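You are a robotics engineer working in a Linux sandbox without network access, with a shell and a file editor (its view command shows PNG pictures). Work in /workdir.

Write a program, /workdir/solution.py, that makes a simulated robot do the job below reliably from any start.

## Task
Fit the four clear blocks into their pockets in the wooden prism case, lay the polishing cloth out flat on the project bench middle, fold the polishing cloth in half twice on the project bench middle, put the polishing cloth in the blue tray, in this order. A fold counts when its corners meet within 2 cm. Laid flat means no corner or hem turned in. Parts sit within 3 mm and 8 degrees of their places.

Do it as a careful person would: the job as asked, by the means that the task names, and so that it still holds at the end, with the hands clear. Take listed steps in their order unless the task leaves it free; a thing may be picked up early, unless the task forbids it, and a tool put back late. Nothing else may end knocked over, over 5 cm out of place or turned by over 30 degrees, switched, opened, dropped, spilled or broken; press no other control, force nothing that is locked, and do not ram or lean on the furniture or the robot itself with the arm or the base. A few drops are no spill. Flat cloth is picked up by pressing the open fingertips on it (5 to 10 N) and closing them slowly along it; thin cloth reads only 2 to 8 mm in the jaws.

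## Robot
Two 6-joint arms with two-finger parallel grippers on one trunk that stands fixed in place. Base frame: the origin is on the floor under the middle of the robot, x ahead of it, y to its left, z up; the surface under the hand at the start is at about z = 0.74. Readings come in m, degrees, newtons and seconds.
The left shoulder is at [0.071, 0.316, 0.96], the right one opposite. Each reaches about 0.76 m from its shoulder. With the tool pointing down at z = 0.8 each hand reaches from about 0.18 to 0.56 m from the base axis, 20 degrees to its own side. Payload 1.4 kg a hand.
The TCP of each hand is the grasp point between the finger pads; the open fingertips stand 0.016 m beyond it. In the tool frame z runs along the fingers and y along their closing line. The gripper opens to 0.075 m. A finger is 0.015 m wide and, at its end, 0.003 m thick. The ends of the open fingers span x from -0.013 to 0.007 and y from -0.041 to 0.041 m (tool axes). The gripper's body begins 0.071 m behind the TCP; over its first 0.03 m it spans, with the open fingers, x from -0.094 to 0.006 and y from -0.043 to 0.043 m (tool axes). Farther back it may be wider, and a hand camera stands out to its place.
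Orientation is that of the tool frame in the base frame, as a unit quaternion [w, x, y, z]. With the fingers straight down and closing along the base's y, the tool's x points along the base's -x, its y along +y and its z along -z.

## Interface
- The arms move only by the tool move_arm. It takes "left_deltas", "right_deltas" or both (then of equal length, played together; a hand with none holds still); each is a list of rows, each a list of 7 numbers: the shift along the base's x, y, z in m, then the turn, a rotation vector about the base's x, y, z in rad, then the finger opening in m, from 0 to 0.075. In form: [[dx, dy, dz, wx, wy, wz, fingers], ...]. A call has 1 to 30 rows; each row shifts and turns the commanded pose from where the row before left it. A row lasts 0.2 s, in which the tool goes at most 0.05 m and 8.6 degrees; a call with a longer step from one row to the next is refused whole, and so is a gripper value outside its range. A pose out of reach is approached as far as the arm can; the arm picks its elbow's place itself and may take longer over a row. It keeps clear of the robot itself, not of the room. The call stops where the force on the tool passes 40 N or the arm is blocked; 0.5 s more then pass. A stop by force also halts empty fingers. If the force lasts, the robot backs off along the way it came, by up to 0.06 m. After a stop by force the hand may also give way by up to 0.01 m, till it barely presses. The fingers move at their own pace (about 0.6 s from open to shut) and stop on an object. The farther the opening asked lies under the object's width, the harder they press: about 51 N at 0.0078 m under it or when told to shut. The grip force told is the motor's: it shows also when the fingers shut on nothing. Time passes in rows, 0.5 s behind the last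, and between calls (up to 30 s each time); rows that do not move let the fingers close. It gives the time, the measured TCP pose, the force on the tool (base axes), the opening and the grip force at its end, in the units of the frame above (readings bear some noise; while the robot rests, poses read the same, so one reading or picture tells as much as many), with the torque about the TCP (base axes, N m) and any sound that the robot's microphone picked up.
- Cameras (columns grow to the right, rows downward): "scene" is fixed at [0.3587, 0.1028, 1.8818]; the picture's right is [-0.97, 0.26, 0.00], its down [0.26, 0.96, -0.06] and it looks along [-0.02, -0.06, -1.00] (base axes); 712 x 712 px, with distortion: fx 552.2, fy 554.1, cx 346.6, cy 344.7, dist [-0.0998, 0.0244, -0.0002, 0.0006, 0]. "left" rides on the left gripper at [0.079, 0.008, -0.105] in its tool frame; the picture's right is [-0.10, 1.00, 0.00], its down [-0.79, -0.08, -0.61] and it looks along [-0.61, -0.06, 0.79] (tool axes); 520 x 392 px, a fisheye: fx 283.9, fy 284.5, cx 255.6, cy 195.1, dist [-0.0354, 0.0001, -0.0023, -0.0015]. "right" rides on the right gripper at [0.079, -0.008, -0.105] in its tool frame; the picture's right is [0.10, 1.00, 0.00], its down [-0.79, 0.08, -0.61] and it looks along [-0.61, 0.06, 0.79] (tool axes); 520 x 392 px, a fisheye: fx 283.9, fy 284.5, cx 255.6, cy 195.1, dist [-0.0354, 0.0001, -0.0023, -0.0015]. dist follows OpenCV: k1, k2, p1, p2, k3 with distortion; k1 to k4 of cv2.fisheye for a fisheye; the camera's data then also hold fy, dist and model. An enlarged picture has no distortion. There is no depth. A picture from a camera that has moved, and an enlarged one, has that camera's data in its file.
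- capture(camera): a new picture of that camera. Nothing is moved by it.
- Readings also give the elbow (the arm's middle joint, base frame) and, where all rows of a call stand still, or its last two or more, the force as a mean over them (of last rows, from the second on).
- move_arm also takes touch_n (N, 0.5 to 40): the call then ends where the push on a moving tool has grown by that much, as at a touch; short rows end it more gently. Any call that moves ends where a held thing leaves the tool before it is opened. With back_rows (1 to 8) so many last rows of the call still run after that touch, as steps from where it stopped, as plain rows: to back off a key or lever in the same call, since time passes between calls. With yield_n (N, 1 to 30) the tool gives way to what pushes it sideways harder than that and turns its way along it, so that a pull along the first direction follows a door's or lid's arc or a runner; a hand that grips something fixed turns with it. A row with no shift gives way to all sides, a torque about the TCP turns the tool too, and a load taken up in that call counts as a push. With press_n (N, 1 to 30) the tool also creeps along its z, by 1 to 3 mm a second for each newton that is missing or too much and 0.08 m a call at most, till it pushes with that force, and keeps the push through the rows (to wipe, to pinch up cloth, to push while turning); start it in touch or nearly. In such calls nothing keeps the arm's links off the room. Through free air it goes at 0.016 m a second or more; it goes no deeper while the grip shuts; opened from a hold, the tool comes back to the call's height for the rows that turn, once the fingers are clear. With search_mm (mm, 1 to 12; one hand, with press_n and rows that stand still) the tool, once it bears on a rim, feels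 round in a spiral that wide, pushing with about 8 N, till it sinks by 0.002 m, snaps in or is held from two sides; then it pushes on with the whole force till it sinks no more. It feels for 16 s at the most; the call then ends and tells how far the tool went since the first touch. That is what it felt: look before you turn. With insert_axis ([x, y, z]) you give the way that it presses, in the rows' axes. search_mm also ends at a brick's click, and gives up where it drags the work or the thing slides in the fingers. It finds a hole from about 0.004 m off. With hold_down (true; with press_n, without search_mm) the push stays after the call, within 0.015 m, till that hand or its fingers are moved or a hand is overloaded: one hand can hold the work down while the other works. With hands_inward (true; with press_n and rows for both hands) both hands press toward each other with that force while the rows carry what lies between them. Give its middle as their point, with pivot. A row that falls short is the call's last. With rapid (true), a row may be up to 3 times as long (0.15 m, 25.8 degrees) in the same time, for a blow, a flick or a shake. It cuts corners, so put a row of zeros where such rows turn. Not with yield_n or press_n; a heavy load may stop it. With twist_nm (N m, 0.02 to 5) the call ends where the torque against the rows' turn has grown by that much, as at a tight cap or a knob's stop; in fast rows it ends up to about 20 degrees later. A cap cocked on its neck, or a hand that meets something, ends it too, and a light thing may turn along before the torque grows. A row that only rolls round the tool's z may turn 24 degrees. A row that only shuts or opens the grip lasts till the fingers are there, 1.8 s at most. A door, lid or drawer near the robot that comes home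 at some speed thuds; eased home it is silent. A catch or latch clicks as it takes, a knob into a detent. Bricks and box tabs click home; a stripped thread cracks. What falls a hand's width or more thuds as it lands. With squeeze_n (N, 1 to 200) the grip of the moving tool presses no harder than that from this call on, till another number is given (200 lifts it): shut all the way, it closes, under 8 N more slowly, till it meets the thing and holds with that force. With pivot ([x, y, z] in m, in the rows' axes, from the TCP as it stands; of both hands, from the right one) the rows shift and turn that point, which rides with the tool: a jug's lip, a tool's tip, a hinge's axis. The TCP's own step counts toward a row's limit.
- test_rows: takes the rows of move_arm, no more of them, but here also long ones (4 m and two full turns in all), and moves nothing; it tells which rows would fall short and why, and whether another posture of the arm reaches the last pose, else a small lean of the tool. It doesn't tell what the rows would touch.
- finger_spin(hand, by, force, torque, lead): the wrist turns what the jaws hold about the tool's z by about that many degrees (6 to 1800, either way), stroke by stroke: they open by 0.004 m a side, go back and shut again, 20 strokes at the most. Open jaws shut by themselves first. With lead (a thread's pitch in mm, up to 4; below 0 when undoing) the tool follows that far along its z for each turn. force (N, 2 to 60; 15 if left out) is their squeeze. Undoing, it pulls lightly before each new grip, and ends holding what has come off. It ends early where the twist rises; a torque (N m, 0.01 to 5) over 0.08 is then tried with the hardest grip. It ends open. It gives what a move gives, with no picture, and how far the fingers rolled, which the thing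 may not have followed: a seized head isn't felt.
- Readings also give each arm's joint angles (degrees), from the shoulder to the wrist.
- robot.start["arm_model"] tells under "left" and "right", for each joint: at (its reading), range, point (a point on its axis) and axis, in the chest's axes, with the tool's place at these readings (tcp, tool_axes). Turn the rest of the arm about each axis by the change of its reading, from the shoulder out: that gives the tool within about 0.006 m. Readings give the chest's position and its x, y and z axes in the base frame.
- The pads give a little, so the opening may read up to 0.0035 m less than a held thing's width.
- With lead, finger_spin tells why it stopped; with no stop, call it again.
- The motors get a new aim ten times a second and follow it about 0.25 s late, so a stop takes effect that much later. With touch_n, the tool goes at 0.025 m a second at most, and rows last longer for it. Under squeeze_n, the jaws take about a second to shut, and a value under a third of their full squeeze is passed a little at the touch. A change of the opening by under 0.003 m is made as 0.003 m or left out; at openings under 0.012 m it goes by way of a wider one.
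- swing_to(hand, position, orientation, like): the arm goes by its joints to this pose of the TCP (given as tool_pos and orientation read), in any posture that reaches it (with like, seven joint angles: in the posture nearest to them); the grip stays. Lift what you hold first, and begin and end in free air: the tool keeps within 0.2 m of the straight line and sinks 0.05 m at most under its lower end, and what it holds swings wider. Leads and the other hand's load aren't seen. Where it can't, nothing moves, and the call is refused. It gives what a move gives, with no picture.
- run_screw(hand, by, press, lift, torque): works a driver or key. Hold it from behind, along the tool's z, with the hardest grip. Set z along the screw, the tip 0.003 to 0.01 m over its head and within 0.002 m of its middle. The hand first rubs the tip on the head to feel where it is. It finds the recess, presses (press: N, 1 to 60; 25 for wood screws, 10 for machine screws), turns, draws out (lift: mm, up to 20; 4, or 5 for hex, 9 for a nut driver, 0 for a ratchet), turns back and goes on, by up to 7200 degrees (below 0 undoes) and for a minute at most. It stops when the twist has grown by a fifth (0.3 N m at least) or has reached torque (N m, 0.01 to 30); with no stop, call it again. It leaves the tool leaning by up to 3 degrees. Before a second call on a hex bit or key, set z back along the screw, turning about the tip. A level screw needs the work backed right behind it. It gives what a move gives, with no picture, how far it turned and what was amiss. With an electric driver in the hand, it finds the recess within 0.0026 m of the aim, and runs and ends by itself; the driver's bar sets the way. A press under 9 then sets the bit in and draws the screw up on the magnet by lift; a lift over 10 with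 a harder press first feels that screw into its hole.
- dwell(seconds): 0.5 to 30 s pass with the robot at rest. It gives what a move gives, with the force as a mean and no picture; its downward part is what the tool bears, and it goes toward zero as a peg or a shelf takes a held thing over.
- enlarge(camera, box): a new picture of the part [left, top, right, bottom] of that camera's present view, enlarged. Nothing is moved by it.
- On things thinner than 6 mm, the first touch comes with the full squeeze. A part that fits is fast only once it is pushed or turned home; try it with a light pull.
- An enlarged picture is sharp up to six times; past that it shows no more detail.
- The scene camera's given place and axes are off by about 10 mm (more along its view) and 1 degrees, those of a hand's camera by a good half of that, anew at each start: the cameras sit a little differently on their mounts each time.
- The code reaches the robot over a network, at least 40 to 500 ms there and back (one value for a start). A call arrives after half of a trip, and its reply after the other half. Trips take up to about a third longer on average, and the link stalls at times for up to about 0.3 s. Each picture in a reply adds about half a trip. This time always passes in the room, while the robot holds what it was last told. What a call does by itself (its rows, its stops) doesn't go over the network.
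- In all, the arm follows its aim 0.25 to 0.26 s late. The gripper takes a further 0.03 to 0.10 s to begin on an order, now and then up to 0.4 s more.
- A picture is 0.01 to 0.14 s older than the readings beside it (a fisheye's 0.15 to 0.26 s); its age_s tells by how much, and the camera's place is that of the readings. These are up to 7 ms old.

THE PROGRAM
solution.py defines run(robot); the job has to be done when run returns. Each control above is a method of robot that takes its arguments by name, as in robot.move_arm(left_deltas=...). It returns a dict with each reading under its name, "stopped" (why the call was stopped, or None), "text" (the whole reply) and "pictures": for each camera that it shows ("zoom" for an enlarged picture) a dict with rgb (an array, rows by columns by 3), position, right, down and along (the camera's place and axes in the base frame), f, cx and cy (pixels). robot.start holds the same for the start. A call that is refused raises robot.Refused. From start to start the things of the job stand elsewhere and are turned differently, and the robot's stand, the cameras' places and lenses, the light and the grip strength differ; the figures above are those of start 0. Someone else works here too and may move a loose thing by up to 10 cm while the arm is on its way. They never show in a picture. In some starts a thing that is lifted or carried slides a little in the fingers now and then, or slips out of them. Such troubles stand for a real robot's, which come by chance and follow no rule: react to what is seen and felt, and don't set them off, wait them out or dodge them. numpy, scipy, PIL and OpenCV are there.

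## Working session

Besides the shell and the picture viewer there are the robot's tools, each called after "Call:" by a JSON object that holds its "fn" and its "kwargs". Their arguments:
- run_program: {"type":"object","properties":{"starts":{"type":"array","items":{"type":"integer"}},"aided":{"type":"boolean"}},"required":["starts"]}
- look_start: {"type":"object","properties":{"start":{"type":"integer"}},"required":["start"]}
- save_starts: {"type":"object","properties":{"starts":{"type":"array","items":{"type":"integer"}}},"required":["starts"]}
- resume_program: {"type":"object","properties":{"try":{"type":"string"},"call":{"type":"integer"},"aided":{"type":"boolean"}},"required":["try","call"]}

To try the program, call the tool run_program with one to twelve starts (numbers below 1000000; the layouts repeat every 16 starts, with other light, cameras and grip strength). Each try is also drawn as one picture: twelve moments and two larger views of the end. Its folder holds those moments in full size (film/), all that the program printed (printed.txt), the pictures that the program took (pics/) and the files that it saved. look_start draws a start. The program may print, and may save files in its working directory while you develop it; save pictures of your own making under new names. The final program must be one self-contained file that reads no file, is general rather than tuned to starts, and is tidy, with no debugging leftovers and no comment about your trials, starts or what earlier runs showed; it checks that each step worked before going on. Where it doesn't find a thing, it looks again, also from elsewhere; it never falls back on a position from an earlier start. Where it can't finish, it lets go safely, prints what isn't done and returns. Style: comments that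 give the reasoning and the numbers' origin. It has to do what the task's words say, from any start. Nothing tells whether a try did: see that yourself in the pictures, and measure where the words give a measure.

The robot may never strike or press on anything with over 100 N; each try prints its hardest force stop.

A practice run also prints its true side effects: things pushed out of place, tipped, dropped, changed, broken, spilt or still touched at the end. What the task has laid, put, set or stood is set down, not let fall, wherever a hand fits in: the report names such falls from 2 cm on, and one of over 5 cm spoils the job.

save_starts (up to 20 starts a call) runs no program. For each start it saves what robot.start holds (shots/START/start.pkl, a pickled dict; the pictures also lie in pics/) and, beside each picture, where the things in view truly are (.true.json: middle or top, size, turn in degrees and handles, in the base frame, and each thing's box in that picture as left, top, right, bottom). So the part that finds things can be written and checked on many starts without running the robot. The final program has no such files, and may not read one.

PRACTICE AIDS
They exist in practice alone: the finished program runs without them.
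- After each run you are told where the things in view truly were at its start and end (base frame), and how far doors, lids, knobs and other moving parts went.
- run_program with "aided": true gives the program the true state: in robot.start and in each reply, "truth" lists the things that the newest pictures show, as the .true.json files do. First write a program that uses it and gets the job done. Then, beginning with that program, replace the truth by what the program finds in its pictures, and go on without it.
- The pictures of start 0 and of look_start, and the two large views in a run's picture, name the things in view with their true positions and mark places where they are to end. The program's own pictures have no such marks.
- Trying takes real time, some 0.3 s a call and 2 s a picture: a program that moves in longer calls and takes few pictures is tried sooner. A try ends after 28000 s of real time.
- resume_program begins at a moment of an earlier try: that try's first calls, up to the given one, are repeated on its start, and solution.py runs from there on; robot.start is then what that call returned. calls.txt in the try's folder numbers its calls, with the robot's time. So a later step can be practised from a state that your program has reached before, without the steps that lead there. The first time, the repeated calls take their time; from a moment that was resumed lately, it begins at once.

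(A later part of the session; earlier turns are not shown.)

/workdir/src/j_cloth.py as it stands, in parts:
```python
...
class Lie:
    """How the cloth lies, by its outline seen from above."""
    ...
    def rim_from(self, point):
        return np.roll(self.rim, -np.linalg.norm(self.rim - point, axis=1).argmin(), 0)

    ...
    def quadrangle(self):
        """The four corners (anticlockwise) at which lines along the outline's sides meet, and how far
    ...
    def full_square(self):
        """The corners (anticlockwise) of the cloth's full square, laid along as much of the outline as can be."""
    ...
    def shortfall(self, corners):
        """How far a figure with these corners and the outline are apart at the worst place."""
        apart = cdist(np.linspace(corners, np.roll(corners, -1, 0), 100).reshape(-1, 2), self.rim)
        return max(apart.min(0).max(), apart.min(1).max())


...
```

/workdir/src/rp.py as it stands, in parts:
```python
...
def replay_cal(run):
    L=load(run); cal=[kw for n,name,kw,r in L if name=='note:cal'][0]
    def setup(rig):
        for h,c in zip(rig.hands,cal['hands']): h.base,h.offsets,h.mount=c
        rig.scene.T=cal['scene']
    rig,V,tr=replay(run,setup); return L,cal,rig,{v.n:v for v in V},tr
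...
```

```bash
cd /workdir; cat src/c_fit.py | sed -n 1,140p
```

```text
# ---------------------------------------------------------------------------
# Rigid things: their shapes, and fitting these to the edges in pictures.
# Sizes were measured in enlarged pictures of the things.
# ---------------------------------------------------------------------------

def arc(radius, first, last, pieces):
    angles = np.linspace(first, last, pieces + 1) * DEG
    return radius * np.c_[np.cos(angles), np.sin(angles)]


def rectangle(length, width):
    return np.array([[1, 1], [-1, 1], [-1, -1], [1, -1]]) * vec(length, width) / 2


def sides_of(polygon):
    """Unit directions and outward normals of an anticlockwise polygon's sides."""
    ways = np.roll(polygon, -1, 0) - polygon
    ways = ways / np.linalg.norm(ways, axis=1, keepdims=True)
    return ways, np.c_[ways[:, 1], -ways[:, 0]]


def outside_by(polygon, points):
    """How far points lie beyond the sides of a convex polygon (below 0: inside)."""
    normals = sides_of(polygon)[1]
    return (np.asarray(points)[..., :2] @ normals.T - (polygon * normals).sum(1)).max(-1)


def widened(polygon, by):
    normals = sides_of(polygon)[1]
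    before = np.roll(normals, 1, 0)
    return polygon + by * (normals + before) / (1 + (normals * before).sum(1, keepdims=True))


def at_height(points, z):
    return np.c_[points, np.broadcast_to(z, len(points))]


def round_the_rim(polygon, spacing):
    """Points along a polygon's sides, with each one's side direction and outward normal (3D)."""
    lengths = np.linalg.norm(np.roll(polygon, -1, 0) - polygon, axis=1)
    counts = np.maximum(1, (lengths / spacing).astype(int))
    side = np.repeat(np.arange(len(polygon)), counts)
    share = np.concatenate([(np.arange(n) + 0.5) / n for n in counts])
    ways, normals = sides_of(polygon)
    return (polygon[side] + ways[side] * (share * lengths[side])[:, None],
            at_height(ways[side], 0), at_height(normals[side], 0))


def warmth(rgb):
    """Red against blue: high on wood and bench, low on foam and tray."""
    return (rgb[..., 0] - rgb[..., 2]) / (rgb.sum(-1) + 30)


def lack_of_tint(rgb):
    """Red against green: the clear blocks lower it on bench, wood and foam alike."""
    return 2 * (rgb[..., 0] - rgb[..., 1]) / (rgb.sum(-1) + 30)


def darkness(rgb):
    return -0.15 * np.log(rgb.sum(-1) + 30)


class Prism:
    """An upright convex prism. Like every shape here, it tells by `edges` where a camera at `eye`
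    sees its colour end: points, the edge's direction there, and the way in which its `cue` rises."""

    def __init__(self, outline, bottom, top, spacing=0.01, taper=0.0, cue=warmth):
        self.outline, self.bottom, self.top, self.cue = outline, bottom, top, cue
        self.corners = np.r_[at_height(outline, bottom), at_height(outline, top)]
        self.radius = np.linalg.norm(outline, axis=1).max()
        self.normals = sides_of(outline)[1]
        self.reaches = (outline * self.normals).sum(1)
        # The wire frame: points on all edges, the edge's direction, and the normals of its two faces.
        points, ways, normals = round_the_rim(outline, spacing)
        walls, up = normals - EZ * taper / (top - bottom), np.tile(EZ, (len(points), 1))
        parts = [(at_height(points, top), ways, walls, up),
                 (at_height(points, bottom) - taper * normals, ways, walls, -up)]
        sides = at_height(self.normals, 0)
        for z in np.arange(bottom + spacing / 2, top, spacing):
            parts.append((at_height(outline, z), np.tile(EZ, (len(outline), 1)), sides, np.roll(sides, 1, 0)))
        self.wire = [np.concatenate(column) for column in zip(*parts)]

    def edges(self, eye):
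        points, ways, first, second = self.wire
        on_outline = ((eye - points) * first).sum(1) * ((eye - points) * second).sum(1) < 0
        return points[on_outline], ways[on_outline], (first + second)[on_outline]

    def distance(self, points):
        """About how far points of the prism's own frame lie outside it."""
        z = points[..., 2]
        return np.maximum((points[..., :2] @ self.normals.T - self.reaches).max(-1), np.maximum(z - self.top, self.bottom - z))


BLOCK_HEIGHT, BOARD_HEIGHT = 0.026, 0.012
OUTLINES = {                  # about each block's centre of mass
    "triangle": arc(0.052 / math.sqrt(3), 90, 330, 2),
    "half-round": arc(0.028, 0, 180, 12) - vec(0, 0.012),
    "oblong": rectangle(0.056, 0.028),
    "round": arc(0.019, 0, 337.5, 15),
}


def block_shape(name, spacing=0.002):
    """A block as it shows in pictures: its pale edges make it look a little small."""
    outline = widened(OUTLINES[name], 0 if name == "oblong" else -0.00025)
    return Prism(outline, 0.0004 - BLOCK_HEIGHT / 2, BLOCK_HEIGHT / 2 - 0.0004, spacing, cue=lack_of_tint)


BLOCKS = {name: block_shape(name) for name in OUTLINES}
SYMMETRY = {"triangle": 3, "half-round": 1, "oblong": 2, "round": 16}


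class CaseShape:
    """The prism case: a wooden frame round dark foam, with four pale-floored pockets."""
    FLOOR, FOAM, FRAME = 0.008, 0.019, 0.021
    POCKETS = {"triangle": vec(-0.042, 0.030), "half-round": vec(0.042, 0.036),
               "oblong": vec(-0.042, -0.036), "round": vec(0.042, -0.034)}

    def __init__(self):
        self.box = Prism(rectangle(0.176, 0.146), 0, self.FRAME, 0.01)
        self.radius, self.cue = self.box.radius, warmth
        self.foam = rectangle(0.164, 0.134)
        self.holes = {name: widened(OUTLINES[name], 0.001) + middle for name, middle in self.POCKETS.items()}
        self.rims = {name: round_the_rim(hole, 0.003) for name, hole in self.holes.items()}
        self.frame_rim = round_the_rim(self.foam, 0.003)
        self.filled = set()

    def edges(self, eye):
        points, ways, normals = self.frame_rim
        parts = [(at_height(points, self.FRAME), ways, normals)]
        for name in self.holes.keys() - self.filled:
            # The floor shows between the near rim and the foot of the far wall.
            points, ways, normals = self.rims[name]
            wall_seen = ((eye[:2] - points) * normals[:, :2]).sum(1) < 0
            z, other = np.where(wall_seen, self.FLOOR, self.FOAM), np.where(wall_seen, self.FOAM, self.FLOOR)
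            sight = points + (eye[:2] - points) * ((other - z) / (eye[2] - z))[:, None]
            keep = outside_by(self.holes[name], sight - 0.002 * normals[:, :2]) < -0.001
            parts.append((at_height(points, z)[keep], ways[keep], -normals[keep]))
```

```bash
cd /workdir; sed -n '/^259 rocked/,$p' runs/060_start0/log.txt | cut -c1-200 | head -50; echo; sed -n '/^376 in/,/blocks done/p' runs/060_start6/log.txt | cut -c1-160 | head -70
```

```text
259 rocked [10.5065  2.642   8.6323  0.7385 -2.4261  0.1417] [4.8 0.2 0.5]
   crept 1.0
   crept 1.2
   crept 1.0
266 in hand 0.72 [ 0.0764  0.2544 -0.2566  0.3067 -0.2852  0.7981]
   crept 0.8
   crept 0.9
   crept 0.8
272 case 0.8 [ 6.6594  0.8865  0.9509  0.0093 -0.1758 -0.7643]
find case [0.4201 0.3801 0.7509] -179.29675892811167 0.9212328767123288
find board [0.4565 0.0895 0.7152] 108.23445328209404 0.10714285714285714
stock ['half-round', 'oblong'] [array([0.4295, 0.4124, 0.76  ])]
   crept 1.1
   crept 0.9
   crept 1.0
 spot [0.4295 0.4124 0.76  ] {'half-round': 0.33, 'oblong': 0.51}
hardest 0.014400000000000033
options []
find case [0.4201 0.3801 0.7509] -179.29011481419613 0.9178082191780822
find board [0.4558 0.09   0.7356] 108.54571181025352 0.10119047619047619
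stock ['half-round', 'oblong'] [array([0.4296, 0.4124, 0.76  ])]
   crept 0.8
   crept 0.8
   crept 0.8
   crept 0.5
 spot [0.4296 0.4124 0.76  ] {'half-round': 0.34, 'oblong': 0.51}
hardest 0.014400000000000026
options []
find case [0.4201 0.3801 0.7509] -179.28998372656727 0.9246575342465754
find board [0.4532 0.0875 0.6951] 113.19224841112565 0.047619047619047616
stock ['half-round', 'oblong'] [array([0.4295, 0.4123, 0.76  ])]
   crept 0.9
   crept 0.9
   crept 0.9
   crept 0.6
 spot [0.4295 0.4123 0.76  ] {'half-round': 0.4, 'oblong': 0.48}
hardest 0.014400000000000026
options []
find case [0.4201 0.3801 0.7509] -179.2850085256858 0.928082191780822
find board [0.457  0.0899 0.7174] 108.70355183718837 0.09523809523809523
stock ['half-round', 'oblong'] [array([0.4294, 0.4123, 0.76  ])]
   crept 0.7
   crept 0.7
   crept 0.7
   crept 1.0
   crept 1.0
   crept 1.0
 spot [0.4294 0.4123 0.76  ] {'half-round': 0.36, 'oblong': 0.46}
hardest 0.014400000000000026
options []

376 in [ 2.5256  2.876   9.7124  0.7428 -0.9866  0.0408] [-4.3 -3.3  3.5] [-0.8804 -0.4742  0.    ]
377 rocked [ 3.961   3.7805 10.671   0.9808 -1.3708 -0.0028] [ 0.1  0.5 -0.5]
   crept 0.7
   crept 0.7
   crept 0.9
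384 in hand 0.81 [ 0.0983  0.0417 -0.0451  0.1281  0.0799  0.2636]
   crept 0.9
   crept 0.7
   crept 0.7
390 case 0.86 [-0.0558 -0.099  -0.4009 -0.0578 -0.0592  0.1995]
392 low [-1.7927 -1.1652 -0.7506 -0.2768  0.5414 -0.2514]
393 in [ 1.3874  2.2183 10.2674  0.6321  0.9164  0.3321] [1.8 2.  3.5] [ 0.8527 -0.5224  0.    ]
394 rocked [ 6.4253  4.1499  7.595   1.1331 -0.6358  0.1191] [-2.  -1.  -0.2]
   crept 0.5
397 in hand 0.8 [ 0.0971 -0.0526 -0.048  -0.0138  0.3004  0.063 ]
399 case 0.84 [ 7.5138  4.0403  0.0986 -0.0277 -0.064  -0.657 ]
401 low [-0.2186  0.4867  1.5562 -0.0821  0.4735 -0.0134]
402 in [ 2.0937  1.6159 10.384   0.5615 -0.6092 -0.0238] [-2.6 -1.5  2.3] [-0.8842 -0.4671  0.    ]
403 rocked [ 3.8139  2.1738 11.3463  0.9553 -1.1471 -0.039 ] [-2.  -2.4 -0.6]
   crept 0.4
406 in hand 0.83 [ 0.1013 -0.0349 -0.0021  0.2944  0.0516  0.0191]
408 case 0.89 [-0.4784 -0.0415 -0.5705 -0.0751 -0.0307  0.0899]
410 low [ 2.108   2.      6.1733  0.5361 -0.1862  0.107 ]
411 in [ 0.9998  0.8762  9.7783  0.7215 -1.2804 -0.1992] [-2.3 -1.9  4.8] [-0.8835 -0.4685  0.    ]
412 rocked [ 1.0111  1.4452  9.5961  0.9352 -1.3158  0.0642] [-2.9 -2.3  0.1]
stock ['triangle'] [array([0.3911, 0.4696, 0.76  ])]
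   crept 1.0
   crept 1.0
   crept 1.0
   crept 1.9
   crept 1.9
   crept 1.9
 spot [0.3911 0.4696 0.76  ] {'triangle': 0.52}
hardest 0.36
options [('triangle', 1.9, True)]
   crept 0.9
   crept 0.8
   crept 0.8
440 hover triangle 0.37 [-0.7476  2.5208 -0.0219 -0.1727  0.2047 -9.9991]
stock ['triangle'] [array([0.3911, 0.4695, 0.76  ])]
   crept 0.5
   crept 2.1
   crept 2.1
   crept 2.1
 spot [0.3911 0.4695 0.76  ] {'triangle': 0.49}
hardest 0.36
options [('triangle', 2.0, True)]
   crept 0.7
   crept 0.7
   crept 0.5
463 hover triangle 0.38 [-1.3418  0.2168 -0.0384  0.5411  0.1551 -3.15  ]
stock ['triangle'] [array([0.3913, 0.4693, 0.76  ])]
   crept 0.7
   crept 0.8
   crept 1.1
   crept 2.0
   crept 2.0
   crept 2.0
 spot [0.3913 0.4693 0.76  ] {'triangle': 0.88}
hardest 0.36
options [('triangle', 1.2, True)]
   crept 0.9
   crept 1.1
   crept 1.1
490 hover triangle 0.86 [ 0.436   0.8133 -0.1632  0.3027  0.2963 -0.0084]
492 down [-1.4392 -1.3557 -0.7758 -0.322   0.666  -0.2109]
493 gripped 0.0436 0.045
   crept 1.3
   crept 1.3
   crept 1.3
```

```bash
cd /workdir; for s in runs/060_start*; do echo "== $s"; grep -E "== (fold1|turned|fold2|tray|shoved|centred)| up | hang |anew" $s/log.txt | grep -v "^   up" | cut -c1-260 | sed 's/share [0-9.]* //; s/open [0-9.]* //' ; done
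```

```text
== runs/060_start0
585 == centred quad [346. 350. 343. 351.] flaw 17 top 0.753 mid [0.467 0.069] d01,23,12,03,02,13 [336. 338. 342. 342. 482. 478.] 
    591 up [0.0019, 0.0018] [[145, 170, 2], [151, -171, 8], [-147, -191, 3], [-168, 156, 1]] [341. 347. 299. 313. 464. 457.]
    593 hang [0.0019, 0.0018] [[-9, 172, 21], [9, -171, 16], [-11, -185, 23], [-5, 157, 14]] [344. 342.  25.  17. 357. 328.]
599 == fold1 quad [361. 175. 363. 178.] flaw 17 top 0.756 mid [0.495 0.071] d01,23,12,03,02,13 [344. 349.  26.  12. 361. 332.] C [[-2, 179, 0], [11, -165, 4], [-7, -182, -4], [-3, 167, -1]] 
605 == turned quad [174. 361. 175. 358.] flaw 15 top 0.756 mid [ 0.448 -0.03 ] d01,23,12,03,02,13 [343. 348.  22.  11. 359. 332.] C [[177, 19, -2], [-163, -26, 6], [-180, -13, -2], [166, 19, 0]] 
   anew right 0.0098
   anew right 0.0097
   anew right 0.0099
   anew right 0.0097
    619 up [0.0097, 0.003] [[152, -80, 1], [-153, -96, 9], [-171, -83, 1], [149, -75, 1]] [306. 321.  23.   5. 323. 304.]
    621 hang [0.0096, 0.003] [[-7, -76, 16], [-25, -91, 29], [-54, -57, 1], [22, 17, 3]] [ 26. 106.  53.  99.  53. 120.]
628 == fold2 quad [179. 214. 193. 181.] flaw 41 top 0.769 mid [0.505 0.024] d01,23,12,03,02,13 [17. 66. 35. 71. 30. 87.] C [[3, -18, 0], [-8, -32, 0], [-20, 2, 0], [26, 48, 1]] 
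649 == shoved quad [174. 196. 195. 191.] flaw 29 top 0.764 mid [0.558 0.069] d01,23,12,03,02,13 [24. 70. 38. 64. 32. 87.] C [[13, -4, 0], [24, -25, 0], [-14, -21, 0], [-22, 49, 2]] 
659 == tray quad [171. 186. 199. 191.] flaw 29 top 0.763 mid [0.558 0.068] d01,23,12,03,02,13 [22. 71. 38. 67. 34. 88.] C [[15, -5, 0], [23, -25, 0], [-14, -21, 0], [-24, 49, 2]] 
669 == tray quad [173. 193. 197. 187.] flaw 34 top 0.762 mid [0.559 0.07 ] d01,23,12,03,02,13 [18. 71. 39. 69. 33. 87.] C [[15, -7, 0], [24, -23, 0], [-15, -21, 0], [-25, 49, 1]] 
679 == tray quad [169. 194. 197. 187.] flaw 35 top 0.765 mid [0.559 0.068] d01,23,12,03,02,13 [15. 71. 39. 72. 32. 87.] C [[15, -10, 0], [24, -22, 0], [-15, -20, 0], [-24, 50, 1]] 
689 == tray quad [170. 214. 194. 183.] flaw 53 top 0.767 mid [0.559 0.066] d01,23,12,03,02,13 [13. 70. 38. 74. 29. 87.] C [[14, -12, 0], [24, -21, -1], [-14, -18, -1], [-25, 51, 0]] 
699 == tray quad [170. 206. 193. 186.] flaw 51 top 0.768 mid [0.558 0.062] d01,23,12,03,02,13 [13. 66. 38. 74. 27. 87.] C [[13, -13, 0], [23, -22, -1], [-13, -14, -1], [-23, 50, 0]] 
709 == tray quad [170. 211. 193. 184.] flaw 53 top 0.768 mid [0.558 0.062] d01,23,12,03,02,13 [12. 67. 37. 75. 28. 87.] C [[14, -13, 0], [23, -22, -1], [-13, -16, -1], [-24, 50, 0]] 
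== runs/060_start11
372 == centred quad [343. 351. 338. 352.] flaw 7 top 0.75 mid [0.452 0.071] d01,23,12,03,02,13 [349. 353. 349. 350. 499. 492.] 
    379 up [0.002, 0.002] [[-157, 184, 6], [160, 175, 3], [162, -180, 1], [-161, -170, 1]] [317. 323. 355. 354. 483. 472.]
    381 hang [0.002, 0.002] [[-8, 178, 12], [4, 175, 17], [-8, -174, 19], [-12, -170, 10]] [ 13.  11. 349. 348. 352. 345.]
387 == fold1 quad [177. 361. 173. 350.] flaw 4 top 0.751 mid [0.511 0.072] d01,23,12,03,02,13 [  9.   6. 354. 354. 360. 348.] C [[-1, 180, -2], [0, 174, 4], [1, -180, -1], [2, -174, -2]] 
393 == turned quad [175. 359. 173. 356.] flaw 2 top 0.75 mid [ 0.452 -0.04 ] d01,23,12,03,02,13 [  9.   6. 352. 352. 358. 346.] C [[178, 25, -2], [172, 22, 4], [-178, -24, 0], [-172, -24, -2]] 
    399 up [0.002, 0.0016] [[167, -74, 1], [161, -75, 7], [-159, -89, 2], [-157, -89, 1]] [  9.   2. 320. 324. 326. 318.]
403 == turned quad [168. 329. 174. 341.] flaw 8 top 0.761 mid [ 0.475 -0.043] d01,23,12,03,02,13 [  9.   6. 321. 322. 327. 315.] C [[160, 35, -2], [154, 33, 4], [-160, -34, -1], [-154, -35, -2]] 
    409 up [0.0031, 0.0023] [[149, -88, 1], [131, -97, 8], [-152, -75, 2], [-143, -79, 1]] [ 21.   9. 283. 292. 301. 275.]
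    411 hang [0.0027, 0.0023] [[6, -65, 13], [15, -82, 35], [-8, -68, 14], [1, -70, 26]] [29. 15. 34. 14. 14. 21.]
418 == fold2 quad [170. 189. 189. 182.] flaw 16 top 0.761 mid [ 0.516 -0.01 ] d01,23,12,03,02,13 [28.  7. 17. 21. 14. 13.] C [[13, 8, -2], [-5, -12, 5], [0, 4, -2], [-6, 0, -1]] 
441 == shoved quad [174. 191. 185. 179.] flaw 14 top 0.763 mid [0.504 0.107] d01,23,12,03,02,13 [25.  7. 14. 21. 14. 11.] C [[-4, 14, -2], [8, -6, 6], [-2, 0, -2], [-1, -7, -1]] 
451 == tray quad [169. 179. 200. 167.] flaw 20 top 0.772 mid [0.516 0.103] d01,23,12,03,02,13 [36.  7. 36.  8.  2. 29.] C [[-3, 10, -2], [11, -22, 5], [-5, 9, -2], [-4, 2, -2]] 
463 == tray quad [164. 177. 200. 188.] flaw 16 top 0.781 mid [ 0.482 -0.236] d01,23,12,03,02,13 [49. 17. 61.  6. 12. 47.] C [[-5, 9, -1], [21, -33, 2], [-7, 21, -2], [-8, 4, -1]] 
== runs/060_start13
== runs/060_start4
387 == centred quad [348. 353. 348. 357.] flaw 5 top 0.748 mid [0.458 0.125] d01,23,12,03,02,13 [348. 348. 351. 350. 499. 488.] 
    393 up [0.0018, 0.0018] [[-150, 175, 5], [167, 170, 2], [171, -184, 3], [-148, -178, 1]] [317. 319. 354. 353. 481. 470.]
    395 hang [0.0018, 0.0018] [[4, 172, 11], [13, 168, 18], [3, -182, 14], [0, -179, 10]] [ 12.   6. 350. 351. 354. 347.]
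402 == fold1 quad [177. 360. 173. 359.] flaw 4 top 0.753 mid [0.521 0.124] d01,23,12,03,02,13 [  9.   5. 352. 354. 358. 348.] C [[0, 180, -2], [0, 174, 5], [1, -178, 0], [-2, -174, -2]] 
409 == turned quad [178. 358. 175. 358.] flaw 4 top 0.753 mid [ 0.448 -0.003] d01,23,12,03,02,13 [  9.   6. 350. 352. 356. 346.] C [[176, 27, -2], [170, 26, 5], [-176, -29, 0], [-172, -25, -2]] 
    415 up [0.0026, 0.0021] [[157, -91, 1], [146, -92, 8], [-156, -82, 3], [-152, -80, 1]] [ 13.   5. 302. 309. 313. 298.]
    417 hang [0.0026, 0.0021] [[13, -72, 10], [25, -85, 29], [1, -75, 11], [4, -69, 8]] [26.  8. 31. 10. 12. 34.]
424 == fold2 quad [173. 190. 197. 177.] flaw 14 top 0.762 mid [0.528 0.03 ] d01,23,12,03,02,13 [22. 12. 17.  9. 10. 28.] C [[7, 1, -1], [-9, -13, 5], [-3, 1, -2], [5, 10, -2]] 
444 == shoved quad [176. 191. 195. 178.] flaw 13 top 0.761 mid [0.594 0.104] d01,23,12,03,02,13 [18. 12. 13.  8. 11. 24.] C [[3, 5, 0], [4, -13, 3], [-4, -3, -1], [-4, 9, -1]] 
456 == tray quad [177. 180. 195. 177.] flaw 13 top 0.763 mid [ 0.535 -0.197] d01,23,12,03,02,13 [21.  3. 23.  5.  3. 24.] C [[1, 4, 0], [5, -16, 3], [-1, 6, -2], [-4, 6, -1]] 
== runs/060_start6
662 == centred quad [354. 341. 344. 344.] flaw 10 top 0.752 mid [0.42  0.212] d01,23,12,03,02,13 [344. 348. 347. 345. 494. 485.] 
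    669 up [0.0018, 0.0018] [[-146, 176, 12], [168, 169, 2], [166, -186, 1], [-154, -170, 3]] [314. 320. 355. 346. 478. 468.]
    671 hang [0.0022, 0.0018] [[-8, 175, 15], [7, 173, 20], [14, -169, 13], [11, -170, 7]] [ 16.   7. 342. 346. 345. 343.]
678 == fold1 quad [354. 175. 358. 174.] flaw 4 top 0.751 mid [0.522 0.215] d01,23,12,03,02,13 [  9.   7. 354. 352. 359. 347.] C [[-5, 179, -2], [-6, 174, 6], [5, -180, -2], [5, -173, -2]] 
686 == turned quad [176. 350. 175. 350.] flaw 4 top 0.751 mid [0.449 0.057] d01,23,12,03,02,13 [ 10.   6. 347. 346. 352. 341.] C [[174, 28, -2], [168, 28, 6], [-174, -28, -2], [-168, -27, -2]] 
    694 up [0.0029, 0.0022] [[169, -84, 1], [157, -86, 8], [-147, -80, 1], [-145, -82, 1]] [ 14.   2. 304. 314. 316. 302.]
    696 hang [0.0025, 0.0022] [[8, -79, 5], [17, -89, 26], [2, -67, 4], [6, -74, 1]] [25.  9. 35.  7. 13. 31.]
703 == fold2 quad [181. 200. 181. 167.] flaw 22 top 0.755 mid [0.518 0.066] d01,23,12,03,02,13 [20.  6. 23. 11.  9. 28.] C [[4, -3, -2], [-13, -11, 5], [1, 6, -2], [7, 8, -2]] 
724 == shoved quad [171. 179. 193. 179.] flaw 16 top 0.767 mid [0.504 0.142] d01,23,12,03,02,13 [24.  7. 16. 11. 10. 17.] C [[9, -5, -3], [-10, 3, 9], [-1, -2, -3], [2, 4, -3]] 
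732 == shoved quad [172. 179. 192. 181.] flaw 16 top 0.766 mid [0.473 0.164] d01,23,12,03,02,13 [24.  6. 16. 12. 11. 16.] C [[10, -3, -3], [-10, 2, 9], [-1, -3, -3], [0, 4, -3]] 
744 == tray quad [169. 181. 198. 175.] flaw 9 top 0.766 mid [ 0.403 -0.115] d01,23,12,03,02,13 [19.  2. 17. 15. 13. 19.] C [[9, -1, -3], [-4, -10, 7], [-2, 5, -1], [-3, 7, -1]] 
== runs/060_start9
494 == centred quad [341. 348. 347. 353.] flaw 6 top 0.749 mid [0.418 0.226] d01,23,12,03,02,13 [348. 354. 354. 348. 497. 496.] 
    500 up [0.0019, 0.0019] [[-151, -172, 1], [-143, 180, 1], [177, 173, 3], [166, -181, 3]] [352. 354. 320. 317. 477. 474.]
    502 hang [0.0017, 0.0019] [[19, -172, 5], [16, 175, 10], [44, 175, 17], [44, -173, 20]] [347. 348.  29.  29. 348. 349.]
509 == fold1 quad [354. 173. 351. 176.] flaw 4 top 0.75 mid [0.53  0.231] d01,23,12,03,02,13 [356. 354.   3.   1. 355. 355.] C [[0, -178, 3], [-2, 178, -3], [0, 177, -1], [1, -177, 3]] 
517 == turned quad [175. 341. 175. 355.] flaw 3 top 0.75 mid [0.462 0.068] d01,23,12,03,02,13 [346. 345.   3.   2. 345. 347.] C [[-171, -26, 2], [172, 25, -3], [170, 23, -1], [-172, -24, 2]] 
    524 up [0.0021, 0.0021] [[-140, -96, 5], [168, -92, 1], [163, -95, 3], [-138, -93, 5]] [308. 302.   6.   3. 303. 306.]
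    526 hang [0.0021, 0.0021] [[3, -88, 15], [43, -85, 19], [48, -79, 24], [-20, -79, 22]] [40. 68.  9. 26. 47. 63.]
533 == fold2 quad [170. 175. 186. 179.] flaw 4 top 0.759 mid [0.53  0.075] d01,23,12,03,02,13 [ 7. 22.  8. 15. 14. 20.] C [[2, -3, -4], [5, 3, -2], [3, 8, 4], [-12, -7, 0]] 
554 == shoved quad [178. 175. 171. 186.] flaw 5 top 0.758 mid [0.387 0.236] d01,23,12,03,02,13 [ 8. 24.  7. 15. 15. 21.] C [[3, 3, -3], [-4, 5, 0], [-10, 3, 4], [10, -10, -1]] 
567 == tray quad [177. 175. 170. 184.] flaw 4 top 0.76 mid [ 0.395 -0.11 ] d01,23,12,03,02,13 [ 7. 15.  6.  3. 13. 10.] C [[4, -2, -2], [-2, 3, 0], [-6, 4, 4], [5, -5, -2]] 
```

```bash
cd /workdir; cat src/z41.py | head -40; cat src/load.py; cat src/cm.py | head -40; ls runs | tail -60 | tr '\n' ' '
```

```text
# plan views of cloth at given calls, contrast enhanced, with true corners: z41.py RUN:n ...
import sys,cv2; from load import *
exec(''.join(open(f).read() for f in ('a_geom.py','b_motion.py','c_fit.py')))
tiles=[]; cache={}
for a in sys.argv[1:]:
    run,n=a.split(':'); n=int(n)
    if run not in cache: cache[run]=load('../runs/'+run)
    L=cache[run]; cal=[kw for m,name,kw,r in L if name=='note:cal'][-1]
    s=[s for s in shots(L) if s[0]<=n and s[1]=='scene'][-1]
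    v=View(pic(s[2])); v.T=np.array(cal['scene']); C=np.array(s[4]['polishing cloth']['own_corners'])
    def red(rgb): return np.log((rgb[...,0]+8)/(rgb[...,1]+8))
    P=Plan(v,(0.1,-0.5),(0.8,0.6),0.002,0.745); m=(red(P.rgb)>0.33)&P.seen; c=np.median(P.xy[m],0)
    h=float(os.environ.get('H',0.14)); P=Plan(v,c-h,c+h,h*2/480,0.745); g=P.rgb[...,0].astype(float); m=red(P.rgb)>0.33
    g=np.log(cv2.GaussianBlur(g,(0,0),1.0)+5); g=np.clip(128+(g-np.median(g[m]))*500,0,255).astype(np.uint8)
    im=np.dstack([g]*3); im[~m]=(im[~m]*0.3+np.array([0,40,90])).astype(np.uint8)
    for i,p in enumerate(C):
        u=((p[:2]-P.low)/P.step).astype(int); cv2.circle(im,(int(u[0]),int(u[1])),2,(255,0,0),-1); cv2.putText(im,str(i),(int(u[0])+4,int(u[1])),0,0.4,(255,255,0))
    cv2.putText(im,a,(2,12),0,0.45,(255,255,255)); tiles.append(cv2.resize(im,(480,480)))
k=int(os.environ.get('COLS',3))
while len(tiles)%k: tiles.append(tiles[0]*0)
Image.fromarray(np.vstack([np.hstack(tiles[i:i+k]) for i in range(0,len(tiles),k)])).save('../v/a.png')
import pickle, glob, os, numpy as np
from PIL import Image
def load(run):
    """-> list of (n,name,kw,reply) with pictures holding 'file' (rgb on demand via pic())"""
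    L=[]
    with open(os.path.join(run,'log.pkl'),'rb') as f:
        while True:
            try: L.append(pickle.load(f))
            except Exception: break
    files={}
    for f in sorted(glob.glob(run+'/pics/*.png'),key=lambda f:int(os.path.basename(f).split('_')[0])):
        files.setdefault(os.path.basename(f).split('_')[1][:-4],[]).append(f)
    need={}
    for n,name,kw,r in L:
        for c in r.get('pictures',{}): need[c]=need.get(c,0)+1
    for c in files:
        extra=len(files[c])-need.get(c,0)
        if extra>0: files[c]=files[c][extra:]
    for n,name,kw,r in L:
        for c,p in r.get('pictures',{}).items():
            p['file']=files[c].pop(0) if files.get(c) else None
    return L
def pic(p):
    p=dict(p); p['rgb']=np.array(Image.open(p['file']).convert('RGB')); return p
def shots(L):
    """(n, camera asked for, picture, last readings, truth)"""
    out=[]; last=None; truth={}
    for n,name,kw,r in L:
        if 'left_tool_pos' in r: last=r
        truth=dict(truth); truth.update({t['name']:t for t in r.get('truth',[])})
        if name in('capture','enlarge'):
            out.append((n,kw['camera'],list(r['pictures'].values())[0],last,truth))
    return out
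# cloth montage: python3 cm.py run starts... -> rows of the 'lie' views as maps (x up, y left) with true corners
from rp import *
def lie_image(v,low,high,C=None,G=None,size=0.56,step=0.0012):
    c=(low+high)/2; plan=Plan(v,c-size/2,c+size/2,step,BENCH_Z+0.002); im=np.ascontiguousarray((plan.rgb*plan.seen[...,None]).astype(np.uint8).transpose(1,0,2)[::-1,::-1])
    def px(p): u=(np.asarray(p[:2])-plan.low)/step; return (int(im.shape[1]-1-u[1]),int(im.shape[0]-1-u[0]))
    for i,p in enumerate(C if C is not None else []): cv2.circle(im,px(p),7,(0,255,0),1); cv2.putText(im,str(i),(px(p)[0]+8,px(p)[1]),0,.45,(0,120,0))
    for T in G or []:
        p=apply(T,vec(.003,0,TIP)); cv2.line(im,px(p+T[:3,1]*.015),px(p-T[:3,1]*.015),(0,0,255),2)
    return im
def lies_of(run):
    L,cal,rig,V,tr=replay_cal(run); out=[]
    for n,name,kw,r in L:
        if name=='note:lie': v=V[n]; out.append([v,kw['low'],kw['high'],np.array(v.truth['polishing cloth']['own_corners']) if 'polishing cloth' in v.truth else None,[],kw['tag']+f' #{n}'])
        if name=='note:pair' and out: out[-1][4]=out[-1][4]+list(kw['G'])
    return out
if __name__=='__main__':
    run=sys.argv[1]; ims=[]; labels=[]; rows=[]
    skip=int(os.environ.get('SKIP',0)); size=int(os.environ.get('SIZE',380))
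    for s in sys.argv[2:]: rows.append([(lie_image(*o[:5]),f's{s} {o[5]}') for o in lies_of(f'/workdir/runs/{run}_start{s}')][skip:])
    cols=min(int(os.environ.get('COLS',5)),max(map(len,rows)))
    for r in rows:
        r=r+[(np.zeros((9,9,3),np.uint8),'')]*(-len(r)%cols if not os.environ.get('PACK') else 0); ims+=[a for a,b in r]; labels+=[b for a,b in r]
    tile(ims,cols,size,'/workdir/v/a.png',labels)
043_start12 043_start13 043_start2 043_start3 043_start4 043_start5 043_start6 043_start7 043_start9 044_start0 044_start10 044_start12 044_start2 044_start3 044_start9 045_start0 045_start1 045_start10 045_start11 045_start13 045_start14 045_start15 045_start2 045_start3 045_start6 045_start8 045_start9 046_start0 046_start1 046_start12 046_start2 046_start7 046_start9 047_start0 048_start1 049_start0 050_start0 051_start0 052_start0 053_start0 054_start0 055_start0 056_start0 057_start0 058_start0 059_start0 060_start0 060_start11 060_start13 060_start4 060_start6 060_start9 061_start0 062_start0 063_start0 064_start0 065_start0 066_start0 067_start0 068_start0 
```

```bash
cd /workdir/src; cat rp.py | head -30; cat > z70.py <<'E'
# shear by vision against truth, for all nearly flat lies
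from rp import *
for run in sys.argv[1:]:
    L,cal,rig,V,tr=replay_cal('../runs/'+run)
    for n,name,kw,r in L:
        if name=='note:lie':
            v=V[n]
            try: lie=Lie(v,kw['low']-.015,kw['high']+.015,0.05)
            except Trouble: continue
            if lie.share<0.9: continue
            q,flaw=lie.quadrangle(); d=q[2:]-q[:2]; sh=-(np.linalg.norm(d,axis=1)*np.sign(d[:,0]*d[:,1])).sum()
            C=np.array(v.truth['polishing cloth']['own_corners'])[:,:2]; D=C[2:]-C[:2]; st=-(np.linalg.norm(D,axis=1)*np.sign(D[:,0]*D[:,1])).sum()
            sq=lie.full_square(); near=np.array([lie.rim_from(p)[0] for p in sq]); E=near[2:]-near[:2]; sn=-(np.linalg.norm(E,axis=1)*np.sign(E[:,0]*E[:,1])).sum()
            print(run,n,kw['tag'],'share %.2f short %.0f'%(lie.share,lie.shortfall(sq)*1e3),'quad %.1f near %.1f truth %.1f'%(sh*1e3,sn*1e3,st*1e3),'class',int(-np.sign(D[0,0]*D[0,1])),'d02-d13 %.1f'%((np.linalg.norm(D[0])-np.linalg.norm(D[1]))*1e3))
E
python3 z70.py 060_start0 060_start4 060_start6 060_start9 060_start11 060_start13 046_start0 046_start1 046_start12 046_start2 046_start7 046_start9 2>&1 | awk '$7<25'
```

```text
import sys,json,time,glob; sys.path.insert(0,'/workdir/src'); from load import *
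for f in sorted(glob.glob('/workdir/src/[a-z]_*.py'))+['/workdir/src/dev.py']: exec(compile(open(f).read(),f,'exec'))
class Fake: pass
def replay(run,setup=None):
    L=load(run); rb=Fake(); st=dict(L[0][3]); st['pictures']={c:pic(p) for c,p in st['pictures'].items()}; rb.start=st
    rig=Rig(rb); out=[]; truth={t['name']:t for t in st.get('truth',[])}; what=None
    if setup: setup(rig)
    for n,name,kw,r in L[1:]:
        if name=='note:target': what=kw['what']
        if 'left_tool_pos' in r: rig.note(r)
        truth.update({t['name']:t for t in r.get('truth',[])})
        if name in('capture','enlarge'):
            p=pic(list(r['pictures'].values())[0]); h={'left':rig.left,'right':rig.right}.get(kw['camera'])
            v=h.own_view(p) if h else View(p)
            if not h: v.T=rig.scene.T
            v.what=what; what=None; v.n=n; v.hand=h; v.truth=dict(truth); v.file=p['file']; out.append(v)
    return rig,out,truth
def tpose(t): return level_pose(*t['centre'][:2],BENCH_Z,t['yaw']*DEG)
NAMES={'triangle':'triangular prism','half-round':'half-round block','oblong':'oblong block','round':'round block'}
def replay6(s):
    C=pickle.load(open('/workdir/v/cal6.pkl','rb'))[s]
    def setup(rig):
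        for h,c in zip(rig.hands,C[0]): h.base,h.offsets,h.mount=c
        rig.scene.T=C[1]
    return replay(f'/workdir/runs/006_start{s}',setup)+(C,)
def replay_cal(run):
    L=load(run); cal=[kw for n,name,kw,r in L if name=='note:cal'][0]
    def setup(rig):
        for h,c in zip(rig.hands,cal['hands']): h.base,h.offsets,h.mount=c
        rig.scene.T=cal['scene']
060_start0 579 r2 share 0.99 short 11 quad -11.7 near -4.9 truth -5.6 class -1 d02-d13 5.6
060_start0 585 centred share 0.99 short 14 quad -11.9 near -4.4 truth -4.3 class -1 d02-d13 4.3
060_start4 354 r3 share 0.97 short 17 quad 20.7 near 7.8 truth 11.6 class 1 d02-d13 11.6
060_start4 360 r4 share 0.97 short 18 quad 23.4 near 11.5 truth 12.8 class 1 d02-d13 12.8
060_start4 366 r5 share 0.97 short 23 quad 26.2 near 15.7 truth 15.6 class 1 d02-d13 15.6
060_start4 381 r6 share 1.02 short 8 quad 16.9 near 10.4 truth 13.7 class 1 d02-d13 13.7
060_start4 387 centred share 1.02 short 7 quad 13.8 near 9.2 truth 10.8 class 1 d02-d13 10.8
060_start6 656 r8 share 0.97 short 12 quad 17.1 near 7.1 truth -2.9 class 1 d02-d13 -2.9
060_start6 662 centred share 0.99 short 8 quad 14.6 near 8.5 truth 8.5 class 1 d02-d13 8.5
060_start9 448 r5 share 0.96 short 14 quad 16.2 near 8.5 truth 9.9 class -1 d02-d13 -9.9
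060_start9 454 r6 share 0.97 short 17 quad -1.5 near -11.3 truth -7.9 class -1 d02-d13 7.9
060_start9 460 r7 share 0.97 short 22 quad -7.2 near -11.8 truth -12.7 class -1 d02-d13 12.7
060_start9 476 r8 share 0.97 short 15 quad -11.3 near -12.9 truth -12.2 class -1 d02-d13 12.2
060_start9 482 r9 share 0.97 short 20 quad -15.2 near -15.8 truth -15.7 class -1 d02-d13 15.7
060_start9 488 r10 share 1.00 short 7 quad 1.8 near -1.4 truth -0.7 class -1 d02-d13 0.7
060_start9 494 centred share 1.00 short 7 quad -0.5 near -2.8 truth -1.4 class -1 d02-d13 1.4
060_start11 352 r2 share 0.97 short 17 quad 27.1 near 20.6 truth 21.2 class 1 d02-d13 21.2
060_start11 358 r3 share 0.97 short 18 quad 30.2 near 22.0 truth 21.2 class 1 d02-d13 21.2
060_start11 366 r4 share 1.00 short 5 quad 10.1 near 2.1 truth 3.5 class 1 d02-d13 3.5
060_start11 372 centred share 1.00 short 6 quad 10.9 near 5.0 truth 6.3 class 1 d02-d13 6.3
060_start13 563 r11 share 0.98 short 18 quad -5.7 near 5.0 truth 22.7 class -1 d02-d13 -22.7
060_start13 569 r12 share 0.97 short 22 quad -8.8 near 5.5 truth 21.5 class -1 d02-d13 -21.5
046_start0 76 r4 share 0.99 short 8 quad 7.6 near 9.9 truth 7.8 class 1 d02-d13 7.8
046_start0 82 centred share 0.99 short 9 quad 8.7 near 12.7 truth 7.7 class 1 d02-d13 7.7
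046_start1 60 r3 share 0.99 short 12 quad -4.9 near -4.9 truth -14.9 class -1 d02-d13 14.9
046_start1 66 r4 share 1.00 short 10 quad 2.6 near -1.6 truth -7.3 class -1 d02-d13 7.3
046_start12 89 r5 share 1.00 short 9 quad 9.1 near 9.3 truth 15.6 class 1 d02-d13 15.6
046_start12 95 centred share 1.01 short 6 quad 1.0 near 5.0 truth 10.0 class 1 d02-d13 10.0
046_start9 90 r4 share 0.97 short 21 quad 16.6 near 11.9 truth 15.4 class 1 d02-d13 15.4
046_start9 96 r5 share 1.00 short 14 quad -2.4 near -9.4 truth -6.1 class 1 d02-d13 -6.1
046_start9 118 r7 share 0.97 short 17 quad 18.9 near 17.2 truth 20.0 class 1 d02-d13 20.0
```

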